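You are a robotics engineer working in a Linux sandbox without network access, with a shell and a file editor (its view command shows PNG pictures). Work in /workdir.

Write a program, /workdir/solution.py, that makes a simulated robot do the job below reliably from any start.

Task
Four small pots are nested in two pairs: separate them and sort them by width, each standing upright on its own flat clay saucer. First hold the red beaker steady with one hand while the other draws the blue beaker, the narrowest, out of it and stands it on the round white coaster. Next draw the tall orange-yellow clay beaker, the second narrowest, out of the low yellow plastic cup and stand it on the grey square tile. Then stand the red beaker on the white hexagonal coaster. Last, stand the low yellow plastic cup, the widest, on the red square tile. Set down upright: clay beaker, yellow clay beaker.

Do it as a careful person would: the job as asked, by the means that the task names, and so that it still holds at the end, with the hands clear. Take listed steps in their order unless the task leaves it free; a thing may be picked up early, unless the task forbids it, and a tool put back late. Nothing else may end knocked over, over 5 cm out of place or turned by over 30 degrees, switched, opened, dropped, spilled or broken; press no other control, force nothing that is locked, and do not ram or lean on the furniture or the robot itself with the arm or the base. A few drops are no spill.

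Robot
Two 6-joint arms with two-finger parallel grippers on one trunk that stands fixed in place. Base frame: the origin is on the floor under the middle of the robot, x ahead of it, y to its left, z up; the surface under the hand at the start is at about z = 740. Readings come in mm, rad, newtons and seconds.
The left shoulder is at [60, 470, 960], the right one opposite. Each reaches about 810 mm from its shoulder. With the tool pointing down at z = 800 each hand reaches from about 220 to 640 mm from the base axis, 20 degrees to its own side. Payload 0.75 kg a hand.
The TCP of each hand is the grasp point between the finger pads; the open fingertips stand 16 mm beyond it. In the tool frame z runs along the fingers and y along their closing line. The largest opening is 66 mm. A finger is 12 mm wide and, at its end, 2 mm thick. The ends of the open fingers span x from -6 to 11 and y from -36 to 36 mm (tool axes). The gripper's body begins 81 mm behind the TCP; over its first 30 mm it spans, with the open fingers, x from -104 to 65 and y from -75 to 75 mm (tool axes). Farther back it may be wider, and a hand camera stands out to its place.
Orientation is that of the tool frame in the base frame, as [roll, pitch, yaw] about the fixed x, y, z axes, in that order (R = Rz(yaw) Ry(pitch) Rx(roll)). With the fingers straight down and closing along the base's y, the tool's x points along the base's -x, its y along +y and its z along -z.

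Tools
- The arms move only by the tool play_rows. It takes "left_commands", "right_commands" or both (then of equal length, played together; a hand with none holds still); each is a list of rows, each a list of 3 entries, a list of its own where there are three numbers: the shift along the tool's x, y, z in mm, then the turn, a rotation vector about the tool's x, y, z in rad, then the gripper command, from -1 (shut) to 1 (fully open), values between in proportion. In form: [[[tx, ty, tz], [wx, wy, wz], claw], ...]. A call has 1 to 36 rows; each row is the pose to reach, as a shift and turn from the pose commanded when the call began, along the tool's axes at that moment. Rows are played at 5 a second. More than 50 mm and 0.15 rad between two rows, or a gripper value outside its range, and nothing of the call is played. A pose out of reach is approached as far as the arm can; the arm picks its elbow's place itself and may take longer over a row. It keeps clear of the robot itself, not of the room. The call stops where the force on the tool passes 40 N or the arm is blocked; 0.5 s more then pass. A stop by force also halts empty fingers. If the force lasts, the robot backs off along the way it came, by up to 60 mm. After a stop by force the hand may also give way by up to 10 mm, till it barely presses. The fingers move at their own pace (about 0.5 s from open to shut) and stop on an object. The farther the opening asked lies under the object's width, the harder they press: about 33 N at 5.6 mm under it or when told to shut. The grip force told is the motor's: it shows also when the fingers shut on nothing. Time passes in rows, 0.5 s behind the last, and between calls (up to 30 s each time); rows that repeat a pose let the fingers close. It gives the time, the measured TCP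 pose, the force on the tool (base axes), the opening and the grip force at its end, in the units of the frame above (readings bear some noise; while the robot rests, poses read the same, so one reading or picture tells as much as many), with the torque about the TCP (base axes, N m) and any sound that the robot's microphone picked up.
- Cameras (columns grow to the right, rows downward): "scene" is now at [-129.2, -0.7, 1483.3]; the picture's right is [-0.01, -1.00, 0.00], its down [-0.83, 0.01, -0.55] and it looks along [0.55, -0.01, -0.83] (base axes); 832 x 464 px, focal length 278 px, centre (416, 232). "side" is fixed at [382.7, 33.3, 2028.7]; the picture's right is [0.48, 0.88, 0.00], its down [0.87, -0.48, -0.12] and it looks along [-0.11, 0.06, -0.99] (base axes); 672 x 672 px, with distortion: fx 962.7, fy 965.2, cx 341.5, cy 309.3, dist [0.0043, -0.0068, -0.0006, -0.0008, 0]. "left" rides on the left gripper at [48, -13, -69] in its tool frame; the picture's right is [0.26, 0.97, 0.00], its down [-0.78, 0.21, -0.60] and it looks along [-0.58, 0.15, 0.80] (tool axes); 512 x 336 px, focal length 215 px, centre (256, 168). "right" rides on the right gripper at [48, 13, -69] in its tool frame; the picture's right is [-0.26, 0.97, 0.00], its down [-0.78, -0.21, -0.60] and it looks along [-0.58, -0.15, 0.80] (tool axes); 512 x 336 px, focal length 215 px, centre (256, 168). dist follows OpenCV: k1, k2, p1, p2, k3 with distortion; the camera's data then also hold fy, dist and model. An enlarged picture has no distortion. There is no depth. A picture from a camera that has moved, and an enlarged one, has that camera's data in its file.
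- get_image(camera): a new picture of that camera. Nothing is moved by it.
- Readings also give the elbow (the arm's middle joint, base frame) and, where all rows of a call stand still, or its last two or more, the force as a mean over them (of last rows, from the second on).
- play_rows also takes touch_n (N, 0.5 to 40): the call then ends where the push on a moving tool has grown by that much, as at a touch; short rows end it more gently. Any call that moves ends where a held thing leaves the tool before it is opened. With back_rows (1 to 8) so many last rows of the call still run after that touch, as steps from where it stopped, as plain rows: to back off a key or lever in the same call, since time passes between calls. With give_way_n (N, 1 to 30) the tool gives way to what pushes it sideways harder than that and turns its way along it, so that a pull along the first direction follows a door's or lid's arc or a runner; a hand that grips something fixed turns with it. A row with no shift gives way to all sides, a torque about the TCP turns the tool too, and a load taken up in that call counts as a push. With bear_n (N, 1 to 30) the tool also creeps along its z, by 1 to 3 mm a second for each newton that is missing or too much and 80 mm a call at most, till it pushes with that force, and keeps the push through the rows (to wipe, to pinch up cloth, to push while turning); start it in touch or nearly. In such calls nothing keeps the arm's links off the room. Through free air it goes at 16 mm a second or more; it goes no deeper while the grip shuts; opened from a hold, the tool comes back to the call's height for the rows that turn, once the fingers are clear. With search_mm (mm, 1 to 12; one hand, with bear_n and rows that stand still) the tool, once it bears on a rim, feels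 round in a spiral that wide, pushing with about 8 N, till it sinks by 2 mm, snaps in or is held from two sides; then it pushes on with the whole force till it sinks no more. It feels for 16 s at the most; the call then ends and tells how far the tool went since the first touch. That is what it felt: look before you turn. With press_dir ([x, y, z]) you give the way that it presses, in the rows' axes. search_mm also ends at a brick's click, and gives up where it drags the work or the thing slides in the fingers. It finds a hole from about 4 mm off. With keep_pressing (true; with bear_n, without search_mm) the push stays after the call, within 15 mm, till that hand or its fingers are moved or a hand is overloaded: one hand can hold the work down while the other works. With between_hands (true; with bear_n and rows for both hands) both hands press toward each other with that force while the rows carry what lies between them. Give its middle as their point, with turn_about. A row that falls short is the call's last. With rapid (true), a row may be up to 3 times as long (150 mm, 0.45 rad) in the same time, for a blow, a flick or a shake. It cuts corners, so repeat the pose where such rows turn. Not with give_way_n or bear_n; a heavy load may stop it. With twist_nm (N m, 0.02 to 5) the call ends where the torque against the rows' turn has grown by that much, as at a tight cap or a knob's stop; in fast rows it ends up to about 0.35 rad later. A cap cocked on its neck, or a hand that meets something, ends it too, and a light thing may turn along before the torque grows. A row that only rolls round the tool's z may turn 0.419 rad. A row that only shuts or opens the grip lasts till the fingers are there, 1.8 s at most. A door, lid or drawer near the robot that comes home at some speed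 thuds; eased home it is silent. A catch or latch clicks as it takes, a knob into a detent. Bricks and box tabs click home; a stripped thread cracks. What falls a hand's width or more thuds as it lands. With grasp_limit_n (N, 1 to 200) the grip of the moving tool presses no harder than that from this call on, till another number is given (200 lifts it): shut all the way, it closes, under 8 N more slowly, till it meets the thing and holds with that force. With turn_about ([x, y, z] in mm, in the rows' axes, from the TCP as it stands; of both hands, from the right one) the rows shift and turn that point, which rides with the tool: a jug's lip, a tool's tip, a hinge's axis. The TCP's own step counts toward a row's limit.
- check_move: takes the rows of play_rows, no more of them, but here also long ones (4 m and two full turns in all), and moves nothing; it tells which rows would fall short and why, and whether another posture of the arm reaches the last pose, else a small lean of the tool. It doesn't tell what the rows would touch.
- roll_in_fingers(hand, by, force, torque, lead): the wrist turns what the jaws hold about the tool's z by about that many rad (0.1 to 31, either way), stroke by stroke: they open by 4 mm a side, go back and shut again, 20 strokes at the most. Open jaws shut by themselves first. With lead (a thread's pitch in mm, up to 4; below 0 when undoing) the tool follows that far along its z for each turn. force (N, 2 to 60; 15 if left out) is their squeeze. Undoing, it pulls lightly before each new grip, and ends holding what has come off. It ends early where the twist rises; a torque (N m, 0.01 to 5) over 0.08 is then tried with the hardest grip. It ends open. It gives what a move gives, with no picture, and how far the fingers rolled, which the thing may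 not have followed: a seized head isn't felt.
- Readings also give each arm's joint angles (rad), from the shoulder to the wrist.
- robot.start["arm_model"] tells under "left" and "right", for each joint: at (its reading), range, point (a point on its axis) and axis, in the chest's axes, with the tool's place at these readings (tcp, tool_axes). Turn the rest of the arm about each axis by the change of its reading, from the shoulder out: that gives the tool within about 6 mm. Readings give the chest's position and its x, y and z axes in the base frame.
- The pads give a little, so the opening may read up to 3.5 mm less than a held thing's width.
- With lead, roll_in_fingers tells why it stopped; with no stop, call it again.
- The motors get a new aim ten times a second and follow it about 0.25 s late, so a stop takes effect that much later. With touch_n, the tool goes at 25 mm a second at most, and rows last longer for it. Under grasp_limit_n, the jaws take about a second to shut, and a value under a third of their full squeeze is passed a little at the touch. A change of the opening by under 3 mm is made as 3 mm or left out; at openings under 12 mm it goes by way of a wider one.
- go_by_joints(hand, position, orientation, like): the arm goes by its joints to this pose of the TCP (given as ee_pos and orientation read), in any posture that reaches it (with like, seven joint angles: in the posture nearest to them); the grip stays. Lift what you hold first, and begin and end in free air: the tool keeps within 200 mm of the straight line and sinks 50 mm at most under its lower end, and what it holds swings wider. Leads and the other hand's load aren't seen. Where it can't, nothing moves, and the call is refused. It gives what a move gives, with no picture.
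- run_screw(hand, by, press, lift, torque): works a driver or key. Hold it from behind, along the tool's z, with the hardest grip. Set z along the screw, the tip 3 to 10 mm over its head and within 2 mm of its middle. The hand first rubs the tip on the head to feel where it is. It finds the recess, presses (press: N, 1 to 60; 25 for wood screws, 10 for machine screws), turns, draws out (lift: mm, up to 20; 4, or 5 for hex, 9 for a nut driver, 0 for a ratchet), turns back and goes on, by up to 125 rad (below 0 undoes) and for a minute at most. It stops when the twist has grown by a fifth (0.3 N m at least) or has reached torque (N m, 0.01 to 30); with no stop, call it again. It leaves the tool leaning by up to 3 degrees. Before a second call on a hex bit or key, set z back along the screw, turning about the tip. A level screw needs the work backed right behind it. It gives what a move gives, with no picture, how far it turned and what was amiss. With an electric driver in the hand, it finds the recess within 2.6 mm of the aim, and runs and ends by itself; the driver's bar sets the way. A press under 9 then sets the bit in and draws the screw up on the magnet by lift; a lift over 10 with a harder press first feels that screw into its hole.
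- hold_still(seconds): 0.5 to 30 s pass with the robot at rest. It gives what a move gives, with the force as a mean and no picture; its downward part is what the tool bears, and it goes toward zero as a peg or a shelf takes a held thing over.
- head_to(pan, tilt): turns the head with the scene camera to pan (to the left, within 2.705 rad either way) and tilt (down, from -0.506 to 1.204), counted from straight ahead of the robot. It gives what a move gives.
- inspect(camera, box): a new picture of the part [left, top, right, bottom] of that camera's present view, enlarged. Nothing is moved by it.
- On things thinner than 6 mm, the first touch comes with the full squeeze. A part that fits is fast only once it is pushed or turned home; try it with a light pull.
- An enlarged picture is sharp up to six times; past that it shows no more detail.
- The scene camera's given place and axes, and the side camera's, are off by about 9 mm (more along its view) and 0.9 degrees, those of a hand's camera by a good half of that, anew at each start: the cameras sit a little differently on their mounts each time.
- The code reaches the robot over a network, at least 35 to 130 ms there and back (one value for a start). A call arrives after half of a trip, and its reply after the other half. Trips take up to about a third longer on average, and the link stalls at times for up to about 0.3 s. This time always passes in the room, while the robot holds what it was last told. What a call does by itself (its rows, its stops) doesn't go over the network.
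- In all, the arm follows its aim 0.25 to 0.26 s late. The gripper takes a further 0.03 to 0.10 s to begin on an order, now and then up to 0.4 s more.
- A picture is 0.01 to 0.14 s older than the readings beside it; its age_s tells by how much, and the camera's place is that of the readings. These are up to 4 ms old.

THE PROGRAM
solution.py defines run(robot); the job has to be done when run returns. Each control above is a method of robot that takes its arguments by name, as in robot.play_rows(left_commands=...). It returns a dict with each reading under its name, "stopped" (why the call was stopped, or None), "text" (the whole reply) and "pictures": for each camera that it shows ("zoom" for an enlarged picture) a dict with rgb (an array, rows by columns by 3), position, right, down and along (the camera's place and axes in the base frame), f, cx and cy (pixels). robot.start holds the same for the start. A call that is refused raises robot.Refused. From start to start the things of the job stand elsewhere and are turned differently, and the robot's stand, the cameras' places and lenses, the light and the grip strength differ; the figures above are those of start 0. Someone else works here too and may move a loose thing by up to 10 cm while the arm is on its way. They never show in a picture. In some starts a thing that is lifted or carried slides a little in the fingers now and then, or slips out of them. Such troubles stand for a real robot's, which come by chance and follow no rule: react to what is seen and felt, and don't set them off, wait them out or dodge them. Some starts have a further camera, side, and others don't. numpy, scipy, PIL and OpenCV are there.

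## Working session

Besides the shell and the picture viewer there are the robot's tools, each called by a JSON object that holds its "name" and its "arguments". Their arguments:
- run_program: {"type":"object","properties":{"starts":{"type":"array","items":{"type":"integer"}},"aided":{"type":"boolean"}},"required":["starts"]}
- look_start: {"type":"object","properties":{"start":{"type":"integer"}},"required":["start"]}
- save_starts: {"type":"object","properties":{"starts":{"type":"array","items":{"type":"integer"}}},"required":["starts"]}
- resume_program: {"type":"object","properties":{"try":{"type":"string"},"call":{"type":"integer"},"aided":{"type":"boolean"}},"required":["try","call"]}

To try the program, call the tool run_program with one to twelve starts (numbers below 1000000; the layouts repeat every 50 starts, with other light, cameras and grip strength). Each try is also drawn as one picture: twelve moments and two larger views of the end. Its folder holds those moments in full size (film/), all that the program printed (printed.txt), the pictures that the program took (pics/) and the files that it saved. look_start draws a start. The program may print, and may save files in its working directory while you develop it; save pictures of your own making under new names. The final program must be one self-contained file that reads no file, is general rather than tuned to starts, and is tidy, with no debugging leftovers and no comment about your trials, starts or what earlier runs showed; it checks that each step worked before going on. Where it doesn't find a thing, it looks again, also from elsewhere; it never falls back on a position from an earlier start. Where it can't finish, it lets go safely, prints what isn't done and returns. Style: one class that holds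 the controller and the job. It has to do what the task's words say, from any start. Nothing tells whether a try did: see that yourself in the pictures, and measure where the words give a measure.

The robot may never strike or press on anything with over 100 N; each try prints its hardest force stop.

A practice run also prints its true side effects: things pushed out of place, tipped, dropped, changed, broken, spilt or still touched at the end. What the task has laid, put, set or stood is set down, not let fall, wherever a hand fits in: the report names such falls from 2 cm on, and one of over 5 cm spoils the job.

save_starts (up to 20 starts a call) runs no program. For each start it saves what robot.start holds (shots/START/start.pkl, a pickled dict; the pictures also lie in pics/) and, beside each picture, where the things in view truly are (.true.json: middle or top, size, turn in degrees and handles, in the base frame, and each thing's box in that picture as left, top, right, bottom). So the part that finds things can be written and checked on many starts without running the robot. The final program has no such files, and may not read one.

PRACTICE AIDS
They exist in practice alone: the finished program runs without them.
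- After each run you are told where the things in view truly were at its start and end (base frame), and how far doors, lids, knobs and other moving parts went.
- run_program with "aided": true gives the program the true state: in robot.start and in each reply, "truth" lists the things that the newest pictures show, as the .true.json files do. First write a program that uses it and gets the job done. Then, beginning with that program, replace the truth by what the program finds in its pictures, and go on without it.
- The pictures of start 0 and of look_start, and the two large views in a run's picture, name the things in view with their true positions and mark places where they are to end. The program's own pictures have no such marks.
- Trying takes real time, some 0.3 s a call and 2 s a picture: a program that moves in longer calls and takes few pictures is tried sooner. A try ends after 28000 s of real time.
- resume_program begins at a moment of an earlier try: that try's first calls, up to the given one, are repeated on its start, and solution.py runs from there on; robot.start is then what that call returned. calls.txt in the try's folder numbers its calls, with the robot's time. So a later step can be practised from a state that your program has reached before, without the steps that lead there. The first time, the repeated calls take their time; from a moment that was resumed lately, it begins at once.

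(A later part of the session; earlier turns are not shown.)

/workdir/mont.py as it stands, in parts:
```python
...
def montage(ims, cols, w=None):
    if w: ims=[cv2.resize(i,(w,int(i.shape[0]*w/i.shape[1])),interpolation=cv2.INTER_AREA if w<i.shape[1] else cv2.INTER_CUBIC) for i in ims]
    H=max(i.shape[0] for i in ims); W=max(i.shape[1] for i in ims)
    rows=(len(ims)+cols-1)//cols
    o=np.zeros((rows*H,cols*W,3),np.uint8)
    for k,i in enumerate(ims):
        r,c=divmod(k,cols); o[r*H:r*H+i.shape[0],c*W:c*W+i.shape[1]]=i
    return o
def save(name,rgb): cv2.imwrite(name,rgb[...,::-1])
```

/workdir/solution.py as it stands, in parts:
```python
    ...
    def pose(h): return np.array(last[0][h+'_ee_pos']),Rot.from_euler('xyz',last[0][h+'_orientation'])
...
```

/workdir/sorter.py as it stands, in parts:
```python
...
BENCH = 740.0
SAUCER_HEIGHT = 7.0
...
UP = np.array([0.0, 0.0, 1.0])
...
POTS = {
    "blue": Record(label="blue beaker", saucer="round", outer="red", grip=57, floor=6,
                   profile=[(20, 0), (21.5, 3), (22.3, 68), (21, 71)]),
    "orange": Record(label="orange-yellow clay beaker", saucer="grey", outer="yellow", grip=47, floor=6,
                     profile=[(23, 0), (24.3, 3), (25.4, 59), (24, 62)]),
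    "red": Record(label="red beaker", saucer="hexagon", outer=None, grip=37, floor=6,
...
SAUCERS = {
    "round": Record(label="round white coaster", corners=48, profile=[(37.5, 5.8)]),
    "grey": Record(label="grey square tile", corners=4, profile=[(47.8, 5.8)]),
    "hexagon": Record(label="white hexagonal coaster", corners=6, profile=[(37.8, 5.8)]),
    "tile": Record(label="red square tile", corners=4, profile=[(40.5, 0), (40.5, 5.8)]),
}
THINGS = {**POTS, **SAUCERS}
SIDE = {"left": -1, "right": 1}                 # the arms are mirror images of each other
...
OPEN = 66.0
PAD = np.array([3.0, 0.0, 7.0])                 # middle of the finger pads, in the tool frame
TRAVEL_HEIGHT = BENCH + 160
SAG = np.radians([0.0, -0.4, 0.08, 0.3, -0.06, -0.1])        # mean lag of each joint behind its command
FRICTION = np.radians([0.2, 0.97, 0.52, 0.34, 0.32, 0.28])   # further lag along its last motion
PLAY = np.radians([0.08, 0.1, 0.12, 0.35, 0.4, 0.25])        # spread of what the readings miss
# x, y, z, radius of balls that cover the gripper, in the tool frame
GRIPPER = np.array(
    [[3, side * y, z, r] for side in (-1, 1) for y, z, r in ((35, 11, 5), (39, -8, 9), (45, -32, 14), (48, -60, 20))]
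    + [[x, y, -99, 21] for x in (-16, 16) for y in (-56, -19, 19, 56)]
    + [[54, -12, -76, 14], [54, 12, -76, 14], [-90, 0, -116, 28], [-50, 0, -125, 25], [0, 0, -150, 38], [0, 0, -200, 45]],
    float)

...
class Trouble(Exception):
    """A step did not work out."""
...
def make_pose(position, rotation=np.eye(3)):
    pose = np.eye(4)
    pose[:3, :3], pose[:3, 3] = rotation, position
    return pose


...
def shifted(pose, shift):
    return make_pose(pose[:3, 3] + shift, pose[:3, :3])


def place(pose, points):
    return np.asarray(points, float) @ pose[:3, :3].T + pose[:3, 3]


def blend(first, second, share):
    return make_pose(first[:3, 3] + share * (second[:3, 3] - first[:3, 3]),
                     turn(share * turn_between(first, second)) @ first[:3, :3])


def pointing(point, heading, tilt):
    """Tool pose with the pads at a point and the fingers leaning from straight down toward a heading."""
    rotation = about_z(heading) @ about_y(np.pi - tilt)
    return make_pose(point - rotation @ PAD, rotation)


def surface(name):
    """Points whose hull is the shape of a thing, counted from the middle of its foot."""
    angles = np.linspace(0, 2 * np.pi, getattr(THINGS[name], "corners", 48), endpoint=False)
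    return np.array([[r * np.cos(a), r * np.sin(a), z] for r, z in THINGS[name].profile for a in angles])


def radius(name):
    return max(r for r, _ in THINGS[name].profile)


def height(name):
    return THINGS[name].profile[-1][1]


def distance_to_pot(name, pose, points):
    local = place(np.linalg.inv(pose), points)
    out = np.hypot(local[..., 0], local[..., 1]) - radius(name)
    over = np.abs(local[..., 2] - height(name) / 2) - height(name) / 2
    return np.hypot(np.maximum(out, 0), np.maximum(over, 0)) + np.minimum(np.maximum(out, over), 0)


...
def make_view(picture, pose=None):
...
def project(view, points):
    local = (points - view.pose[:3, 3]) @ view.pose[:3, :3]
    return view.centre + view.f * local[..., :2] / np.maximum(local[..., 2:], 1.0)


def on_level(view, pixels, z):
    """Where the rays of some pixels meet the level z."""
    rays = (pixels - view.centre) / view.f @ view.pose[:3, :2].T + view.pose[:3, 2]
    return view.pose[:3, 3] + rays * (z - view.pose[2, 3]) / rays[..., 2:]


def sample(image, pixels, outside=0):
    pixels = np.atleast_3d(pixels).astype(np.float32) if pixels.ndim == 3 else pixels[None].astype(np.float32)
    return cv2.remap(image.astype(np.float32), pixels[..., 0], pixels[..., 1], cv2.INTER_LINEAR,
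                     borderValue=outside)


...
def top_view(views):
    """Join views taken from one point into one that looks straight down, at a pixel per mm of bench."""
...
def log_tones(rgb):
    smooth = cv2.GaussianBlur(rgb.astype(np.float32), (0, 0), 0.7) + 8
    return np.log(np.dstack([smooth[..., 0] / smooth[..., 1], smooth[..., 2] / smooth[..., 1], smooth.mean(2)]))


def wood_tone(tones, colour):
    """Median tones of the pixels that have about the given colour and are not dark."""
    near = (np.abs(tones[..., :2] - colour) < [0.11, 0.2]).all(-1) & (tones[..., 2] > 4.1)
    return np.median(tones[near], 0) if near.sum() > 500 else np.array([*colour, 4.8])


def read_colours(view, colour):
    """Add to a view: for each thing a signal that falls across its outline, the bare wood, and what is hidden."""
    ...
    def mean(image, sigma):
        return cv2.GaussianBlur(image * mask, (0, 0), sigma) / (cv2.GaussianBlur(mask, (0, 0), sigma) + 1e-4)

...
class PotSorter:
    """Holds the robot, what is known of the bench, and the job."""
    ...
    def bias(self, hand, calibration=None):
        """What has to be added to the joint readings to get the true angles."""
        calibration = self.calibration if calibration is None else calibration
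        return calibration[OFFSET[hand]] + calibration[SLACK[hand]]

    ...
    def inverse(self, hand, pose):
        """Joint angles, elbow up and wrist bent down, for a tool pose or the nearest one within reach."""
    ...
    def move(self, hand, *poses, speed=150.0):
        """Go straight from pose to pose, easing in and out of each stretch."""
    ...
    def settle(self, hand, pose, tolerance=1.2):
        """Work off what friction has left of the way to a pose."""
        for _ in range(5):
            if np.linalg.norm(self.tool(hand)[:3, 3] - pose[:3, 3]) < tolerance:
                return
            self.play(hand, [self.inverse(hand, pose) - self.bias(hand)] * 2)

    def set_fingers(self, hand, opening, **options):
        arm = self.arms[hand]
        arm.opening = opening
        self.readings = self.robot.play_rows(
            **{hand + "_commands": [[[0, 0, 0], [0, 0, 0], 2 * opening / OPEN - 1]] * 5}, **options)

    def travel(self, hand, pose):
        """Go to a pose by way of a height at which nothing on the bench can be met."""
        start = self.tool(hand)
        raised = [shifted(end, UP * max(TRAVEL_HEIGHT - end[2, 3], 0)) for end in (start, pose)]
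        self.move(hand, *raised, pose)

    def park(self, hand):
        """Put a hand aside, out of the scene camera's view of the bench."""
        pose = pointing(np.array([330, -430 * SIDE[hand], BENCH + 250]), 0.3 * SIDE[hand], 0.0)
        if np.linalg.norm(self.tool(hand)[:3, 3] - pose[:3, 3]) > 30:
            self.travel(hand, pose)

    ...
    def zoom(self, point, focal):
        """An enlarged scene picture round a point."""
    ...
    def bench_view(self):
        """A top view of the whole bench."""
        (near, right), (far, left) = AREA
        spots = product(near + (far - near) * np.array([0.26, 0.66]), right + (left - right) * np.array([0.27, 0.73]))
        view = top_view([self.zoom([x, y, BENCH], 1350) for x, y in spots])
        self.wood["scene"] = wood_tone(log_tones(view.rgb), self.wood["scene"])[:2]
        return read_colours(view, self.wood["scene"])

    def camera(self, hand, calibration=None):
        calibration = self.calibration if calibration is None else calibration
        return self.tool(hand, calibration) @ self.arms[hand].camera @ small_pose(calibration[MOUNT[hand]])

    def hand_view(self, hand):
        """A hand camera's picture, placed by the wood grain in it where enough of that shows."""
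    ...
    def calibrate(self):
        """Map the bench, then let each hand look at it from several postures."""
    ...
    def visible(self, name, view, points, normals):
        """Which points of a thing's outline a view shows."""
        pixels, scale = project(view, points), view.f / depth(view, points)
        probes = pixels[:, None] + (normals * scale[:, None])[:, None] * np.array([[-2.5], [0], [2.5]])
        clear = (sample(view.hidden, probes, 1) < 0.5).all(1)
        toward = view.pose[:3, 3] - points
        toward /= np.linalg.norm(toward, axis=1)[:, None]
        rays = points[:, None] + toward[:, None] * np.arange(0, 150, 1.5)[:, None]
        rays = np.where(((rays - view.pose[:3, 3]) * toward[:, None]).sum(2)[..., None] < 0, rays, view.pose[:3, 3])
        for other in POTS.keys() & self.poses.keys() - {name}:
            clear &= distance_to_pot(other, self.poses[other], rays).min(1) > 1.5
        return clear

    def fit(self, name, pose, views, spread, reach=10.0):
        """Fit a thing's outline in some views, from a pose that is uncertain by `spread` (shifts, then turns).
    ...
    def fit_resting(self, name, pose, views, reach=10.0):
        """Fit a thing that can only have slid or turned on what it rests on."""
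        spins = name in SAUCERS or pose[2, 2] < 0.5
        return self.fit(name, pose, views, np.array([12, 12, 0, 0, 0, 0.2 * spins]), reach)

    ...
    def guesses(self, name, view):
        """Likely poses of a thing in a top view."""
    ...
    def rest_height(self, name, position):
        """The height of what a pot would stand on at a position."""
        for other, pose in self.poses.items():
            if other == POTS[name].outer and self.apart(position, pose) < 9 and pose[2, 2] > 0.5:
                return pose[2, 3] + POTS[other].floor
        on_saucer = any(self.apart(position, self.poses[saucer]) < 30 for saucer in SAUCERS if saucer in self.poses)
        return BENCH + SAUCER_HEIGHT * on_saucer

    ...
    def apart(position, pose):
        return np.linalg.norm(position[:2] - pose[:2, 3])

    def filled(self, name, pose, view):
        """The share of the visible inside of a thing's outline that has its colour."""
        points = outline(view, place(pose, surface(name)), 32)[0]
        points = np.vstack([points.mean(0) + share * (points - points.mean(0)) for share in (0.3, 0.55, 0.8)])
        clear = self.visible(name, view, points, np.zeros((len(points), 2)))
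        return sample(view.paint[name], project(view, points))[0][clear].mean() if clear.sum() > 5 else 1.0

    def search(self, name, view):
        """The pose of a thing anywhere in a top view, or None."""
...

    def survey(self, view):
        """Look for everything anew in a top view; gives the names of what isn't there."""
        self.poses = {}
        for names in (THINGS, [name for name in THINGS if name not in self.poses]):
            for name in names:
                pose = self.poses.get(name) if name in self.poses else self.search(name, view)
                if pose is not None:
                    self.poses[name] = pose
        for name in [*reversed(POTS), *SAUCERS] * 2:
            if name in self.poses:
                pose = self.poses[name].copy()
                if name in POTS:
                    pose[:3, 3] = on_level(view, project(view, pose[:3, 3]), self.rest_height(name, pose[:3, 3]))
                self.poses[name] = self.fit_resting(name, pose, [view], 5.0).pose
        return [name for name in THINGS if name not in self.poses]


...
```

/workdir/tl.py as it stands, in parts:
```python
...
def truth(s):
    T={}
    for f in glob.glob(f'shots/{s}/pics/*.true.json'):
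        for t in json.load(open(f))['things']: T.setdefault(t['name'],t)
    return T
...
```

```bash
cd /workdir && sed -i 's/\[(20, 45, 4.0)\] \* rough + \[(16, 10, 2.0), (14, 3, 1.0)\]/[(20, 45, 4.0), (16, 10, 2.0), (14, 3, 1.0)][0 if rough else 1:]/' sorter.py && time python3 t8.py
```

```text
0 0.63 0.0
  fingers True [ 4.   3.4 -2.3] [True, True, True, True] 1 0.9 | 1 3.2 | 1 2.4 | 1 1.8 | 1 1.0 | 1 1.8 | 1 2.1 | 1 5.2 | 6.6
  fingers True [ 4.1 -5.9 -7.4] [True, True, True, True] 1 1.6 | 1 3.2 | 1 0.4 | 1 2.0 | 1 0.8 | 1 1.4 | 1 1.8 | 1 1.2 | 5.9
  scene [ 9.4  7.8 -2.5] [-0.19  0.17  0.06] true [10.6  2.6  0.9] [-0.13  0.13  0.47]
  missing ['blue', 'red'] 1.6
    orange [-4.3  1.   0. ] 0.54 0.96 1.0 hand 13 [0.46 0.94] [ 4.2 12.3]
    yellow [-4.6  1.3  0. ] 0.69 0.91 1.0 hand 8 [0.57 0.87] [ 4.9 10.3]
    round [-2.5 -1.2  0. ] 1.0 0.98 1.0 hand 11 [0.46 1.  ] [2.9 9.3]
    grey [-4.8  1.6 -0. ] 1.0 0.99 1.0 hand 10 [0.19 0.95] [1.7 9.3]
    hexagon [-4.7 -0.1  0. ] 1.0 1.0 1.0 hand 18 [0.86 1.  ] [ 2.9 15.8]
    tile [-3.2  0.5 -0. ] 1.0 0.98 1.0 hand 16 [0.69 0.99] [ 4.8 12.6]
1 0.48 0.0
  fingers True [ 2.3 -2.9  3. ] [True, True, True, True] 1 3.0 | 1 4.4 | 1 2.3 | 1 0.4 | 1 1.1 | 1 1.1 | 1 2.0 | 1 2.5 | 5.0
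  fingers True [-6.1 -3.5 -0. ] [True, True, True, True] 1 1.0 | 1 2.1 | 1 1.9 | 1 0.8 | 1 0.7 | 1 2.4 | 1 2.6 | 1 2.9 | 5.0
  scene [4.5 5.4 4.4] [ 1.07  0.24 -1.38] true [7.6 3.4 9.2] [ 0.81  0.3  -0.77]
  missing ['blue', 'red'] 1.5
    orange [-5.8  0.   0. ] 0.54 0.96 1.0 hand 13 [0.83 0.92] [2.5 6.3]
    yellow [-6.2  0.2  0. ] 0.7 0.99 1.0 hand 13 [0.67 0.88] [2.3 6.3]
    round [-2.9 -2.9  0. ] 1.0 1.0 1.0 hand 10 [1. 1.] [2.2 6.1]
    grey [-8.3 -0.  -0. ] 1.0 0.84 1.0 hand 12 [0.54 0.72] [2.6 5.4]
    hexagon [-4.5 -0.6 -0. ] 1.0 1.0 1.0 hand 18 [0.41 1.  ] [1.5 6.3]
    tile [-5.7 -1.7 -0. ] 1.0 1.0 1.0 hand 15 [0.95 0.99] [1.9 5.5]
5 0.47 0.0
  fingers True [-0.6 -1.7  3.4] [True, True, True, True] 1 1.6 | 1 1.9 | 1 1.1 | 1 1.3 | 1 0.5 | 1 1.1 | 1 1.8 | 1 2.1 | 5.4
  fingers True [-0.9  1.8  5.4] [True, True, True, True] 1 1.4 | 1 2.7 | 1 1.1 | 1 1.5 | 1 0.9 | 0 0.0 | 1 1.2 | 1 0.8 | 5.7
  scene [-17.5   4.6  17. ] [-0.9  -0.35 -0.91] true [-15.   -4.7  21.9] [-0.75 -0.49 -0.57]
  missing ['blue', 'red'] 1.9
    orange [-8.4  4.7  0. ] 0.54 0.92 1.0 hand 13 [0.44 0.92] [ 3.8 17. ]
    yellow [-8.6  4.9  0. ] 0.69 0.94 1.0 hand 9 [0.   0.87] [ 9.1 12.3]
    round [-9.2  1.1  0. ] 1.0 1.0 1.0 hand 12 [0.74 0.99] [ 7.9 10.6]
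    grey [-8.1  6.5  0. ] 1.0 1.0 1.0 hand 8 [0.68 0.8 ] [2.7 7.1]
    hexagon [-9.3  2.8  0. ] 1.0 0.9 1.0 hand 17 [0.86 1.  ] [ 9.1 14.2]
    tile [-7.4  3.6 -0. ] 1.0 0.98 1.0 hand 13 [0.7  0.97] [2.9 9.9]
7 0.59 0.0
  fingers True [-6.3  3.9 -0.1] [True, True, True, True] 1 1.7 | 1 5.0 | 1 3.2 | 1 0.8 | 1 3.1 | 1 2.3 | 1 1.6 | 1 2.2 | 5.6
  fingers True [-6.7 -3.9  6.5] [True, False, False, True] 1 2.1 | 1 3.7 | 1 2.0 | 1 0.9 | 1 1.5 | 1 0.3 | 1 1.8 | 1 1.8 | 5.6
  scene [ 7.6 -0.9 -6.1] [-0.76 -0.6   0.99] true [ 4.4  4.4 -1.5] [-0.85 -0.84  0.02]
  missing ['blue', 'red'] 1.7
    orange [-3.1  5.2  0. ] 0.54 0.98 1.0 hand 9 [0.32 0.61] [17.5 34.2]
    yellow [-2.6  5.3  0. ] 0.7 0.99 1.0 hand 10 [0.53 0.77] [10.5 19. ]
    round [-11.5   3.5   0. ] 1.0 1.0 1.0 hand 13 [0.9 1. ] [ 9.8 42.2]
    grey [-4.8  9.6 -0. ] 1.0 0.99 1.0 hand 12 [0.41 0.76] [ 7.5 25.3]
    hexagon [-4.3  4.1 -0. ] 1.0 1.0 1.0 hand 16 [0.29 0.63] [11.1 16.7]
    tile [-6.9  5.2 -0. ] 1.0 0.98 1.0 hand 17 [0.15 0.88] [ 6.9 20.5]
real	1m0.757s
user	1m17.476s
sys	0m1.282s
```

```bash
cd /workdir && cat > t9.py <<'E'
import pickle,time,sys; from mont import *; from sorter import *
s=int(sys.argv[1])
L=pickle.load(open(f'runs/004_start{s}/log.pkl','rb'))
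rb=Record(start=L[0][1]); P=PotSorter(rb)
Z=[make_view(r['pictures']['zoom']) for t,r,_ in L if t=='map']
v=top_view(Z); w=wood_tone(log_tones(v.rgb),WOOD)[:2]; read_colours(v,w)
g=lambda a:np.dstack([np.clip(a*255.,0,255).astype(np.uint8)]*3)
ims=[v.rgb.astype(np.uint8),g(v.signal['red']),g(v.signal['blue']),g(v.hidden)]
save('v/a.png',montage(ims,2,800))
for n in ('blue','red'):
    for p in P.guesses(n,v):
        r=P.fit_resting(n,p,[v],5.); print(n,p[:3,3].round(),r.pose[:3,3].round(1),round(r.shown,2),round(r.support,2),round(P.filled(n,r.pose,v),2))
E
python3 t9.py 0
```

```text
blue [315. 187. 740.] [316.5 186.6 740. ] 0.96 0.53 0.76
blue [341. 197. 740.] [341.  197.8 740. ] 0.96 0.39 0.76
red [314. 186. 740.] [312.3 185.3 740. ] 1.0 0.72 0.44
red [297.  80. 740.] [295.5  81.5 740. ] 1.0 0.3 0.81
red [317.  88. 740.] [316.9  89.2 740. ] 1.0 0.24 0.82
red [334. 194. 740.] [313.  185.6 740. ] 0.99 0.69 0.43
```

View /workdir/v/a.png

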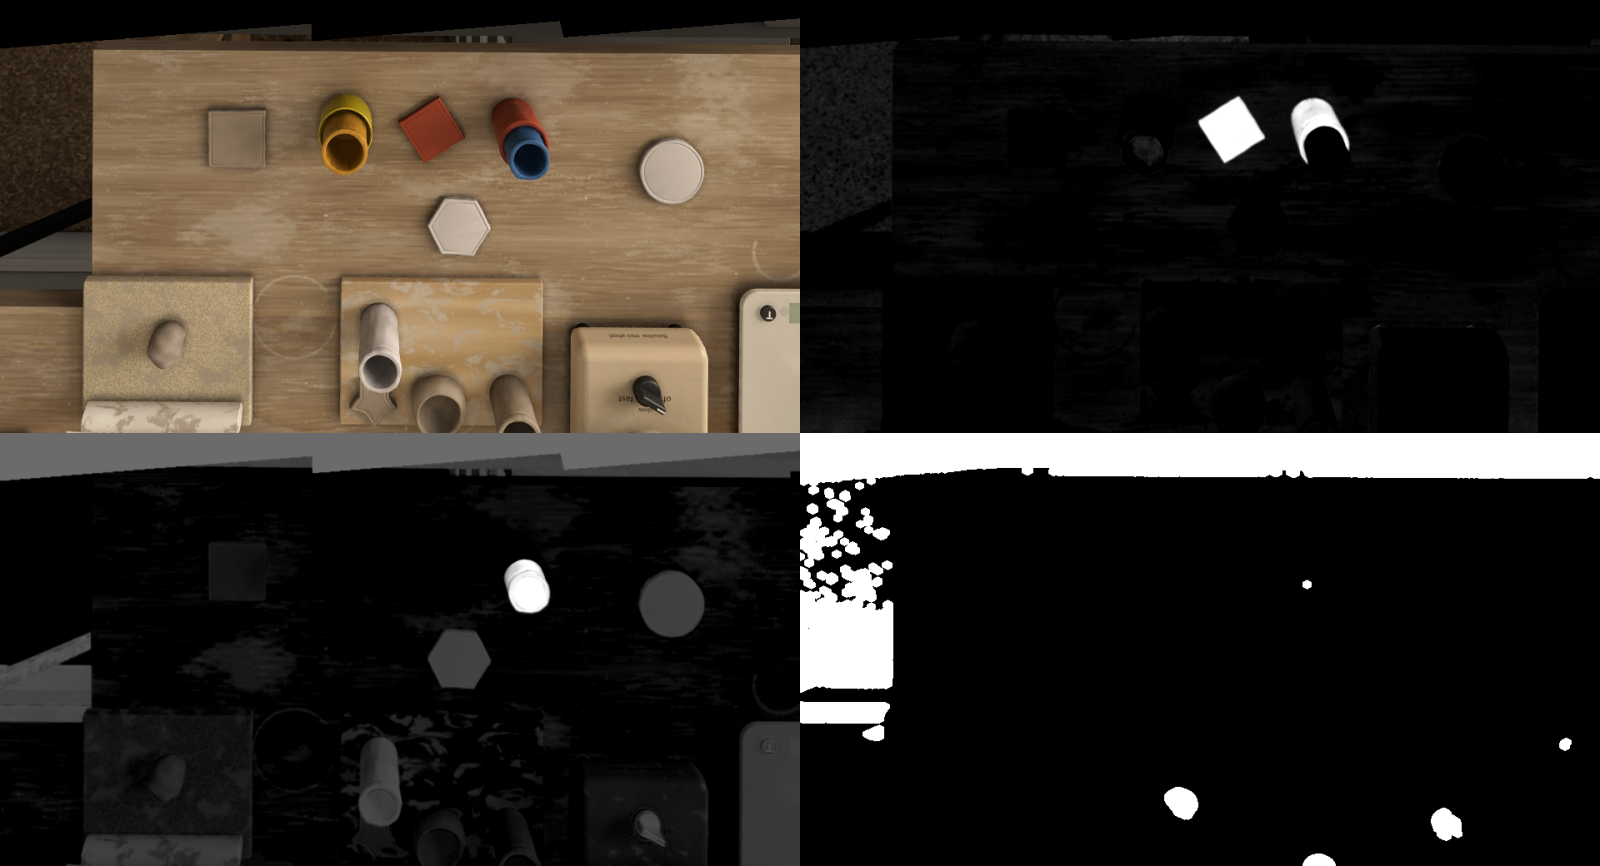

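```bash
cd /workdir && cat > edit1.py <<'E'
src=open('sorter.py').read()
def rep(a,b):
    global src
    assert src.count(a)==1,(src.count(a),a)
    src=src.replace(a,b)
rep('grip=57','grip=62'); rep('grip=47','grip=48'); rep('grip=37','grip=33')
rep('''    pixels = np.atleast_3d(pixels).astype(np.float32) if pixels.ndim == 3 else pixels[None].astype(np.float32)
''','''    pixels = np.array(pixels, np.float32, ndmin=3)
''')
rep('''        clear = (sample(view.hidden, probes, 1) < 0.5).all(1)
''','''        clear = (sample(view.hidden, probes, 1) < 0.5).all(1)
        for other in POTS:
            if view.paint[other] is not view.paint[name]:
                clear &= sample(view.paint[other], probes)[:, 0] < 0.5
''')
i=src.index('    def survey(self, view):')
src=src[:i]+'''    def track(self, name, views):
        """Correct the pose of a thing at rest. Tells whether it is still about where it was."""
        result = self.fit_resting(name, self.poses[name], views)
        if result.shown > 0.12 and result.support < 0.55:
            return False
        if result.shown > 0.3:
            self.poses[name] = result.pose
        return True

    def resting(self):
        """The names of the things that have been found and are not being carried, outer pots first."""
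        carried = [arm.load for arm in self.arms.values()]
        return [name for name in reversed(THINGS) if name in self.poses and name not in carried]

    def update(self, view):
        """Check everything against a top view, and search it for what has moved or is missing."""
        for name in self.resting():
            if not self.track(name, [view]):
                del self.poses[name]
        for name in THINGS:
            pose = None if name in self.poses else self.search(name, view)
            if pose is not None:
                self.poses[name] = pose
        for name in self.resting() * 2:
            pose = self.poses[name]
            if name in POTS and self.upright(name):
                pose[:3, 3] = on_level(view, project(view, pose[:3, 3]), self.rest_height(name, pose[:3, 3]))
            self.track(name, [view])

    def survey(self):
        """Find everything on the bench, with the hands out of the way."""
        for hand in SIDE:
            self.park(hand)
        self.update(self.bench_view())
        missing = [THINGS[name].label for name in THINGS if name not in self.poses]
        if missing:
            raise Trouble("could not find the " + " and the ".join(missing))

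    def look(self, hand, name):
        """Views of a thing from a hand's camera and from the scene camera."""
        near = self.hand_view(hand)
        self.follow_load(hand)
        return [near, read_colours(self.zoom(self.poses[name][:3, 3] + 25 * UP, 1650), self.wood["scene"])]

    def follow_load(self, hand):
        arm = self.arms[hand]
        if arm.load:
            self.poses[arm.load] = self.tool(hand) @ arm.grip

    def upright(self, name):
        return self.poses[name][2, 2] > 0.9

    def nested(self, name):
        outer = POTS[name].outer
        return outer in self.poses and self.apart(self.poses[name][:3, 3], self.poses[outer]) < 15

    def is_sorted(self, name):
        saucer = POTS[name].saucer
        return (name in self.poses and saucer in self.poses and self.upright(name)
                and self.apart(self.poses[name][:3, 3], self.poses[saucer]) < 6)

    # ------------------------------------------------------------ planning

    def strain(self, hand, tool):
        """How awkward a pose is for an arm; infinite where it is out of reach."""
        arm = self.arms[hand]
        q = self.inverse(hand, tool) - self.bias(hand)
        stretch = np.linalg.norm(tool[:3, 3] - tool[:3, 2] * arm.hand - arm.shoulder) / (arm.upper + arm.forearm)
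        margin = np.minimum(q - arm.limits[:, 0], arm.limits[:, 1] - q).min()
        if stretch > 0.975 or margin < 0.1 or q[4] < 0.22:
            return np.inf
        return (max(stretch - 0.89, 0) / 0.06) ** 2 + (max(0.6 - q[4], 0) / 0.3) ** 2 + 0.2 * q[3] ** 2 + 0.1 * q[5] ** 2

    def body(self, tool, load=None, pose=None):
        """Balls (x, y, z, radius) that cover a gripper, and a pot in it that has a given pose."""
        balls = np.c_[place(tool, GRIPPER[:, :3]), GRIPPER[:, 3]]
        if load:
            ring = surface(load)[::6]
            middle = ring.mean(0)
            balls = np.r_[balls, np.c_[place(pose, np.r_[ring, (ring + middle) / 2]), np.zeros(2 * len(ring))]]
        return balls

    def room(self, balls, spared, other=None):
        """The least gap between some balls and the pots, the surroundings and the balls of the other hand."""
        points, sizes = balls[:, :3], balls[:, 3]
        back = max(self.poses[name][0, 3] for name in self.resting()) + 50
        gaps = [distance_to_pot(name, self.poses[name], points) - sizes
                for name in self.resting() if name in POTS and name != spared]
        gaps += [np.maximum(points[:, 0] - STAND_FRONT, points[:, 2] - STAND_TOP) - sizes,
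                 np.maximum(back - points[:, 0], points[:, 2] - CLUTTER_TOP) - sizes,
                 np.where(sizes > 0, 2.5 * (points[:, 2] - sizes - BENCH - SAUCER_HEIGHT), np.inf)]
        if other is not None:
            gaps.append((np.linalg.norm(points[:, None] - other[:, :3], axis=2) - other[:, 3]).min(1) - sizes)
        return np.min(gaps)

    @staticmethod
    def risk(gap):
        return (20 / gap) ** 2 if gap > 4 else np.inf

    def parking(self, hand):
        return pointing(np.array([330, -430 * SIDE[hand], BENCH + 250]), 0.3 * SIDE[hand], 0.0)

    def stance(self, hand, name, pose, grip):
        """One way for a hand to be at a pot that has a given pose, with its cost; None where that can't be done."""
        tool = pose @ np.linalg.inv(grip)
        standoff = tool @ make_pose(-STANDOFF * UP)
        above = raised(standoff)
        route = [tool, standoff, shifted(tool, LIFT * UP), blend(standoff, above, 0.5), above]
        strain = self.strain(hand, tool)
        if strain < np.inf:
            way_in = [blend(self.parking(hand), above, share) for share in (0.4, 0.6, 0.8)]
            strain = max(self.strain(hand, step) for step in route + way_in)
        if strain == np.inf:
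            return None
        balls = np.concatenate([self.body(step) for step in route])
        cost = strain + self.risk(self.room(balls, name))
        return Record(hand=hand, grip=grip, tool=tool, balls=balls, cost=cost) if cost < np.inf else None

    def stances(self, hand, name, pose, tilt):
        """The ways for a hand to be at a pot, with the fingers leaning by `tilt` from the pot's axis."""
        headings = HEADINGS if pose[2, 2] > 0.9 else [np.arctan2(-pose[2, 1], -pose[2, 0])]
        grips = [np.linalg.inv(pointing(POTS[name].grip * UP, heading, tilt)) for heading in headings]
        return [stance for stance in (self.stance(hand, name, pose, grip) for grip in grips) if stance]

    def clash(self, first, second):
        """The risk that two sets of balls meet."""
        gaps = np.linalg.norm(first[:, None, :3] - second[:, :3], axis=2) - first[:, 3:] - second[:, 3]
        return self.risk(gaps.min() / 1.5)

    def holds(self, hand, name, outer):
        """The ways for a hand to hold a pot steady, with the pot `name` that stands in it out of the way."""
        holds = [hold for tilt in TILTS for hold in self.stances(hand, outer, self.poses[outer], tilt)]
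        for hold in holds:
            hold.balls = self.body(hold.tool)
        return holds

    def plan(self, name, goal, steady):
        """The best way to bring a pot to a goal: stances for taking it, for leaving it and for the other hand."""
        best = Record(cost=np.inf)
        for hand, other in (SIDE, reversed(SIDE)):
            holds = self.holds(other, name, POTS[name].outer) if steady else [None]
            for tilt in TILTS:
                takes = self.stances(hand, name, self.poses[name], tilt)
                leaves = self.stances(hand, name, make_pose(goal), tilt) if takes else []
                for hold in holds if leaves else []:
                    take, leave = (min(((stance.cost + (self.clash(stance.balls, hold.balls) if hold else 0), stance)
                                        for stance in options), key=lambda pair: pair[0]) for options in (takes, leaves))
                    cost = take[0] + leave[0] + (hold.cost if hold else 0) + 2 * (tilt - EASY_TILT) ** 2
                    if cost < best.cost:
                        best = Record(cost=cost, take=take[1], leave=leave[1], hold=hold)
        return best if best.cost < np.inf else None

    def goal(self, name):
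        return self.poses[POTS[name].saucer][:3, 3] + SAUCER_HEIGHT * UP

    # ------------------------------------------------------------ the job

    def confirm(self, hand, name):
        """Look at a pot again and correct its pose."""
        views = self.look(hand, name)
        for pot in [POTS[name].outer] * self.nested(name) + [name]:
            if not self.track(pot, views):
                raise Trouble(f"the {POTS[pot].label} is no longer where it was")

    def grasp(self, name, stance):
        """Bring the open fingers round a pot, looking again at every stage, and shut them."""
        hand = stance.hand
        tool = np.linalg.inv(stance.grip)
        standoff = tool @ make_pose(-STANDOFF * UP)
        entry = shifted(tool, -24 * np.cross(tool[:3, 1], UP))
        self.travel(hand, raised(self.poses[name] @ standoff))
        for stage in (standoff, entry, entry, tool):
            self.confirm(hand, name)
            self.move(hand, self.poses[name] @ stage, speed=60)
            self.settle(hand, self.poses[name] @ stage)
        self.confirm(hand, name)
        self.settle(hand, self.poses[name] @ tool)
        self.set_fingers(hand, 0)
        self.check_grip(hand, name)

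    def check_grip(self, hand, name):
        if abs(self.readings[hand + "_width"] - 2 * radius(name) + 2) > 6:
            raise Trouble(f"the {POTS[name].label} is not in the fingers")

    def measure_load(self, hand, views):
        """Find how a pot sits in the fingers."""
        arm = self.arms[hand]
        self.check_grip(hand, arm.load)
        result = self.fit(arm.load, self.poses[arm.load], views, np.array([4, 4, 4, 0.05, 0.05, 0.05]))
        if result.support < 0.5:
            raise Trouble(f"the {POTS[arm.load].label} has shifted in the fingers")
        self.poses[arm.load] = result.pose
        arm.grip = np.linalg.inv(self.tool(hand)) @ result.pose

    def lift(self, hand, name):
        """Raise a grasped pot, out of the one round it if there is one."""
        arm, outer = self.arms[hand], POTS[name].outer if self.nested(name) else None
        rise = height(outer) - POTS[outer].floor + 12 if outer else CARRY_HEIGHT
        arm.load, arm.grip = name, np.linalg.inv(self.tool(hand)) @ self.poses[name]
        self.measure_load(hand, self.look(hand, name))
        self.move(hand, shifted(self.tool(hand), rise * UP), speed=40)
        self.settle(hand, self.tool(hand), 3)
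        views = self.look(hand, name)
        self.measure_load(hand, views)

    def standing(self, hand, position, like):
        """The tool pose, closest to a given one, at which the carried pot stands upright at a position."""
        pot = like @ self.arms[hand].grip
        level = Rotation.align_vectors([UP], [pot[:3, 2]])[0].as_matrix() @ pot[:3, :3]
        return make_pose(position, level) @ np.linalg.inv(self.arms[hand].grip)

    def carry(self, hand, tool):
        """Bring the load to a tool pose, no higher than is needed to clear the other pots."""
        arm, start = self.arms[hand], self.tool(hand)
        for level in np.arange(min(start[2, 3], tool[2, 3]), TRAVEL_HEIGHT + 20, 10):
            first, second = (shifted(end, UP * max(level - end[2, 3], 0)) for end in (start, tool))
            steps = [blend(first, second, share) for share in np.linspace(0, 1, 20)]
            if self.room(np.concatenate([self.body(step, arm.load, step @ arm.grip) for step in steps]), arm.load) > 10:
                break
        self.move(hand, first, second, tool, speed=100)

    def set_down(self, hand, like):
        arm = self.arms[hand]
        name, saucer = arm.load, POTS[arm.load].saucer
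        self.carry(hand, self.standing(hand, self.goal(name) + CARRY_HEIGHT * UP, like))
        for gap in (8, 4, -3):
            views = self.look(hand, saucer)
            self.measure_load(hand, views)
            if not self.track(saucer, views):
                raise Trouble(f"the {SAUCERS[saucer].label} is no longer where it was")
            tool = self.standing(hand, self.goal(name) + gap * UP, self.tool(hand))
            self.move(hand, tool, speed=30)
            if gap > 0:
                self.settle(hand, tool)
        self.measure_load(hand, self.look(hand, saucer))
        self.poses[name] = make_pose([*self.poses[name][:2, 3], BENCH + SAUCER_HEIGHT])
        self.let_go(hand)

    def let_go(self, hand):
        """Open the fingers and draw them back."""
        self.set_fingers(hand, OPEN)
        self.arms[hand].load = None
        self.move(hand, self.tool(hand) @ make_pose(-STANDOFF * UP), speed=60)

    def transfer(self, name):
        plan = self.plan(name, self.goal(name), name == "blue" and self.nested(name))
        if plan is None:
            raise Trouble(f"the {POTS[name].label} is out of reach")
        hand = plan.take.hand
        if plan.hold:
            self.grasp(POTS[name].outer, plan.hold)
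        self.grasp(name, plan.take)
        self.lift(hand, name)
        self.set_down(hand, plan.leave.tool)
        if plan.hold:
            self.park(hand)
            self.let_go(plan.hold.hand)

    def work(self):
        self.calibrate()
        for _ in range(6):
            self.survey()
            left = [name for name in POTS if not self.is_sorted(name)]
            if not left:
                return
            self.transfer(left[0])


def run(robot):
    PotSorter(robot).work()
'''
rep('''        pose = pointing(np.array([330, -430 * SIDE[hand], BENCH + 250]), 0.3 * SIDE[hand], 0.0)
        if np''','''        pose = self.parking(hand)
        if np''')
rep('''        start = self.tool(hand)
        raised = [shifted(end, UP * max(TRAVEL_HEIGHT - end[2, 3], 0)) for end in (start, pose)]
        self.move(hand, *raised, pose)
''','''        self.move(hand, raised(self.tool(hand)), raised(pose), pose)
''')
rep('''def place(pose, points):''','''def raised(pose):
    return shifted(pose, UP * max(TRAVEL_HEIGHT - pose[2, 3], 0))


def place(pose, points):''')
rep('''TRAVEL_HEIGHT = BENCH + 160
''','''TRAVEL_HEIGHT = BENCH + 160
CARRY_HEIGHT = 22.0
STANDOFF = 60.0
LIFT = 62.0
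STAND_FRONT, STAND_TOP = 175.0, 835.0           # the robot's own stand
CLUTTER_TOP = BENCH + 100                       # the tools and wares at the back of the bench
HEADINGS = np.radians(np.arange(-140, 141, 10))
TILTS = np.radians([10, 20, 30, 40, 50, 58, 64])
EASY_TILT = np.radians(30)
''')
open('sorter.py','w').write(src)
E
cp sorter.py sorter_v0.py && python3 edit1.py && cat > t10.py <<'E'
import time,sys; from sorter import *; from tl import *
NM={'red':'red clay beaker','blue':'blue clay beaker','orange':'yellow clay beaker','yellow':'yellow slip cup','round':'round clay coaster','hexagon':'hexagonal clay coaster','grey':'damp clay tile','tile':'red clay ornament'}
np.set_printoptions(suppress=True,linewidth=200)
def d(P,st):
    z=st.tool[:3,2]; q=P.inverse(st.hand,st.tool)
    return f"{st.hand[0]} h{np.degrees(np.arctan2(z[1],z[0])):.0f} t{np.degrees(np.arccos(-z[2])):.0f} c{st.cost:.1f} q{np.degrees(q[3]):.0f}/{np.degrees(q[4]):.0f}"
for s in range(int(sys.argv[1]),int(sys.argv[2])):
    T=truth(s); P=PotSorter(Record(start=start(s)))
    P.poses={n:make_pose([*T[NM[n]]['centre'][:2],T[NM[n]]['foot_top_z'][0]]) for n in THINGS}
    out=[]; t0=time.time()
    for n in POTS:
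        p=P.plan(n,P.goal(n),n=='blue')
        if p is None: out.append(n+' NONE')
        else:
            out.append(f"{p.cost:.1f} "+d(P,p.take)+' > '+d(P,p.leave)+((' H '+d(P,p.hold)+f' x{P.clash(p.take.balls,p.hold.balls):.1f}') if p.hold else ''))
        if n=='blue': xy=P.poses[n][:2,3].round()
        P.poses[n]=make_pose(P.goal(n))
    print(s,xy,' | '.join(out),round(time.time()-t0,1))
E
python3 t10.py 0 10
```

```text
0 [320. 189.] 22.8 l h-90 t64 c5.8 q103/60 > l h-90 t64 c1.2 q65/72 H r h90 t58 c9.5 q81/24 x5.5 | 3.5 r h60 t20 c3.1 q-0/33 > r h90 t20 c0.3 q28/33 | 1.0 l h-110 t20 c0.6 q34/35 > l h0 t20 c0.4 q-23/41 | 2.2 r h20 t30 c1.8 q-43/33 > r h80 t30 c0.4 q18/32 1.9
1 [370. 190.] blue NONE | 3.3 r h60 t20 c3.1 q3/36 > r h10 t20 c0.2 q-19/33 | 0.7 l h-40 t10 c0.3 q-1/31 > l h-90 t10 c0.2 q9/51 | 3.8 l h-70 t20 c1.7 q8/37 > l h-30 t20 c2.1 q-7/51 1.7
2 [370.  90.] 21.5 l h-140 t64 c5.0 q58/89 > l h-80 t64 c1.4 q95/58 H r h40 t58 c9.3 q-112/26 x5.0 | 3.6 r h50 t10 c3.2 q0/41 > r h60 t10 c0.2 q7/35 | 0.4 r h60 t30 c0.2 q-1/32 > r h50 t30 c0.1 q-2/33 | 2.3 r h10 t20 c1.8 q-27/32 > r h10 t20 c0.4 q-16/43 3.1
3 [320. 139.] 24.3 l h-90 t64 c5.8 q110/56 > l h-70 t64 c2.0 q121/49 H r h90 t58 c9.5 q100/26 x5.5 | 3.6 r h30 t20 c3.2 q-20/32 > r h-10 t20 c0.3 q-28/32 | 1.3 l h0 t20 c0.5 q-32/34 > l h-30 t20 c0.7 q-9/40 | 2.2 l h-60 t20 c1.6 q-2/39 > l h-90 t20 c0.5 q23/34 2.9
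4 [270. 140.] 24.2 l h-80 t50 c6.9 q129/35 > l h10 t50 c1.5 q-98/40 H r h100 t58 c9.5 q96/32 x5.8 | 3.6 r h60 t10 c3.2 q-1/39 > r h20 t10 c0.1 q-7/34 | 1.0 l h-130 t20 c0.6 q31/40 > l h-20 t20 c0.3 q-19/33 | 2.1 l h-90 t20 c1.7 q13/39 > l h-60 t20 c0.4 q-0/37 2.5
5 [320. 189.] 24.1 l h-90 t58 c6.0 q100/53 > l h0 t58 c2.1 q-131/45 H r h90 t58 c9.5 q81/24 x5.8 | 3.6 l h-30 t30 c3.2 q-36/32 > l h-100 t30 c0.4 q26/42 | 0.9 l h-10 t10 c0.3 q-13/31 > l h0 t10 c0.3 q-9/47 | 2.3 l h-70 t20 c1.7 q6/32 > l h-10 t20 c0.6 q-28/34 2.1
6 [370. 189.] blue NONE | 3.4 l h-30 t30 c3.1 q-31/32 > l h-70 t30 c0.2 q8/34 | 0.9 l h10 t20 c0.5 q-33/33 > l h0 t20 c0.3 q-18/42 | 2.2 l h-60 t20 c1.6 q2/36 > l h-80 t20 c0.5 q23/31 1.9
7 [370.  89.] 22.0 l h-70 t64 c6.2 q141/46 > l h30 t64 c1.2 q-85/61 H r h110 t58 c8.0 q73/52 x5.6 | 3.6 r h80 t20 c3.2 q22/32 > r h0 t20 c0.3 q-16/47 | 0.6 l h-20 t20 c0.4 q-22/32 > l h-80 t20 c0.2 q13/43 | 3.6 r h140 t40 c1.9 q41/69 > r h80 t40 c1.6 q37/37 3.0
8 [370. 190.] blue NONE | 3.4 r h60 t20 c3.1 q3/37 > r h0 t20 c0.2 q-25/34 | 1.2 l h-40 t10 c0.3 q-1/31 > l h20 t10 c0.7 q-11/42 | 2.1 l h-60 t20 c1.6 q2/36 > l h-40 t20 c0.4 q-5/32 1.9
9 [370. 139.] 22.8 l h-80 t40 c6.5 q80/27 > l h20 t40 c1.0 q-61/36 H r h100 t58 c8.7 q75/40 x6.4 | 3.5 r h40 t20 c3.2 q-10/32 > r h80 t20 c0.3 q29/31 | 0.6 l h-50 t10 c0.2 q1/36 > l h-40 t10 c0.1 q-1/47 | 2.2 r h80 t20 c1.8 q19/32 > r h40 t20 c0.4 q1/36 2.3
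```

```bash
cd /workdir && cat > t11.py <<'E'
import time,sys; from sorter import *; from tl import *
exec(open('t10.py').read().split('for s in')[0])
s=1
T=truth(s); P=PotSorter(Record(start=start(s)))
P.poses={n:make_pose([*T[NM[n]]['centre'][:2],T[NM[n]]['foot_top_z'][0]]) for n in THINGS}
print({n:p[:3,3].round() for n,p in P.poses.items()})
print([d(P,h) for h in P.holds('right','blue','red')])
for t in (50,58,64,70):
  for h in (60,70,80,90,100,110):
    tool=P.poses['red']@pointing(33*UP,np.radians(h),np.radians(t)); arm=P.arms['right']
    print(t,h,round(np.linalg.norm(tool[:3, 3] - tool[:3, 2] * arm.hand - arm.shoulder) / (arm.upper + arm.forearm),3),np.degrees(P.inverse('right',tool)).round(),round(P.room(P.body(tool),'red'),1))
print(np.degrees(P.arms['right'].limits).round())
E
python3 t11.py
```

```text
{'blue': array([370., 190., 746.]), 'orange': array([370., -10., 744.]), 'red': array([369., 190., 740.]), 'yellow': array([370., -10., 740.]), 'round': array([519., 280., 740.]), 'grey': array([ 450., -170.,  740.]), 'hexagon': array([412.,  82., 740.]), 'tile': array([516.,  30., 740.])}
[]
50 60 0.95 [ 66.  66.  48. -16.  17.  20.] 6.9
50 70 0.95 [ 64.  66.  48.  17.  17. -20.] 6.9
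50 80 0.96 [ 61.  68.  44.  37.  25. -47.] 6.8
50 90 0.979 [ 58.  72.  35.  43.  36. -59.] 6.8
50 100 1.006 [ 56.  84.  11.  42.  53. -60.] 6.9
50 110 1.04 [ 55.  83.  11.  46.  61. -70.] 6.9
58 60 0.926 [ 66.  64.  56. -70.   6.  73.] 7.0
58 70 0.926 [ 63.  64.  56.  70.   6. -74.] 6.9
58 80 0.937 [ 60.  66.  52.  73.  17. -83.] 6.9
58 90 0.959 [ 58.  70.  44.  67.  30. -83.] 6.9
58 100 0.99 [ 55.  78.  28.  60.  44. -79.] 6.9
58 110 1.028 [ 53.  86.  11.  56.  58. -77.] 7.0
64 60 0.913 [  67.   65.   59. -143.   10.  147.] 6.4
64 70 0.913 [  63.   65.   59.  142.   10. -145.] 6.4
64 80 0.925 [  60.   66.   56.  104.   19. -114.] 6.4
64 90 0.949 [  57.   70.   48.   86.   29. -101.] 6.4
64 100 0.982 [ 54.  77.  33.  73.  42. -92.] 6.4
64 110 1.023 [ 53.  87.  11.  65.  57. -83.] 6.4
70 60 0.905 [  67.   66.   62. -160.   18.  163.] -18.8
70 70 0.905 [  63.   66.   62.  159.   18. -162.] -18.8
70 80 0.918 [  60.   67.   58.  125.   24. -135.] -18.8
70 90 0.943 [  56.   71.   50.  102.   32. -117.] -18.8
70 100 0.978 [  54.   78.   35.   85.   43. -103.] -18.8
70 110 1.021 [ 52.  89.  11.  73.  57. -90.] -18.8
[[-175.  175.]
 [-104.   70.]
 [   2.  178.]
 [-175.  175.]
 [-105.  126.]
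 [-175.  175.]]
```

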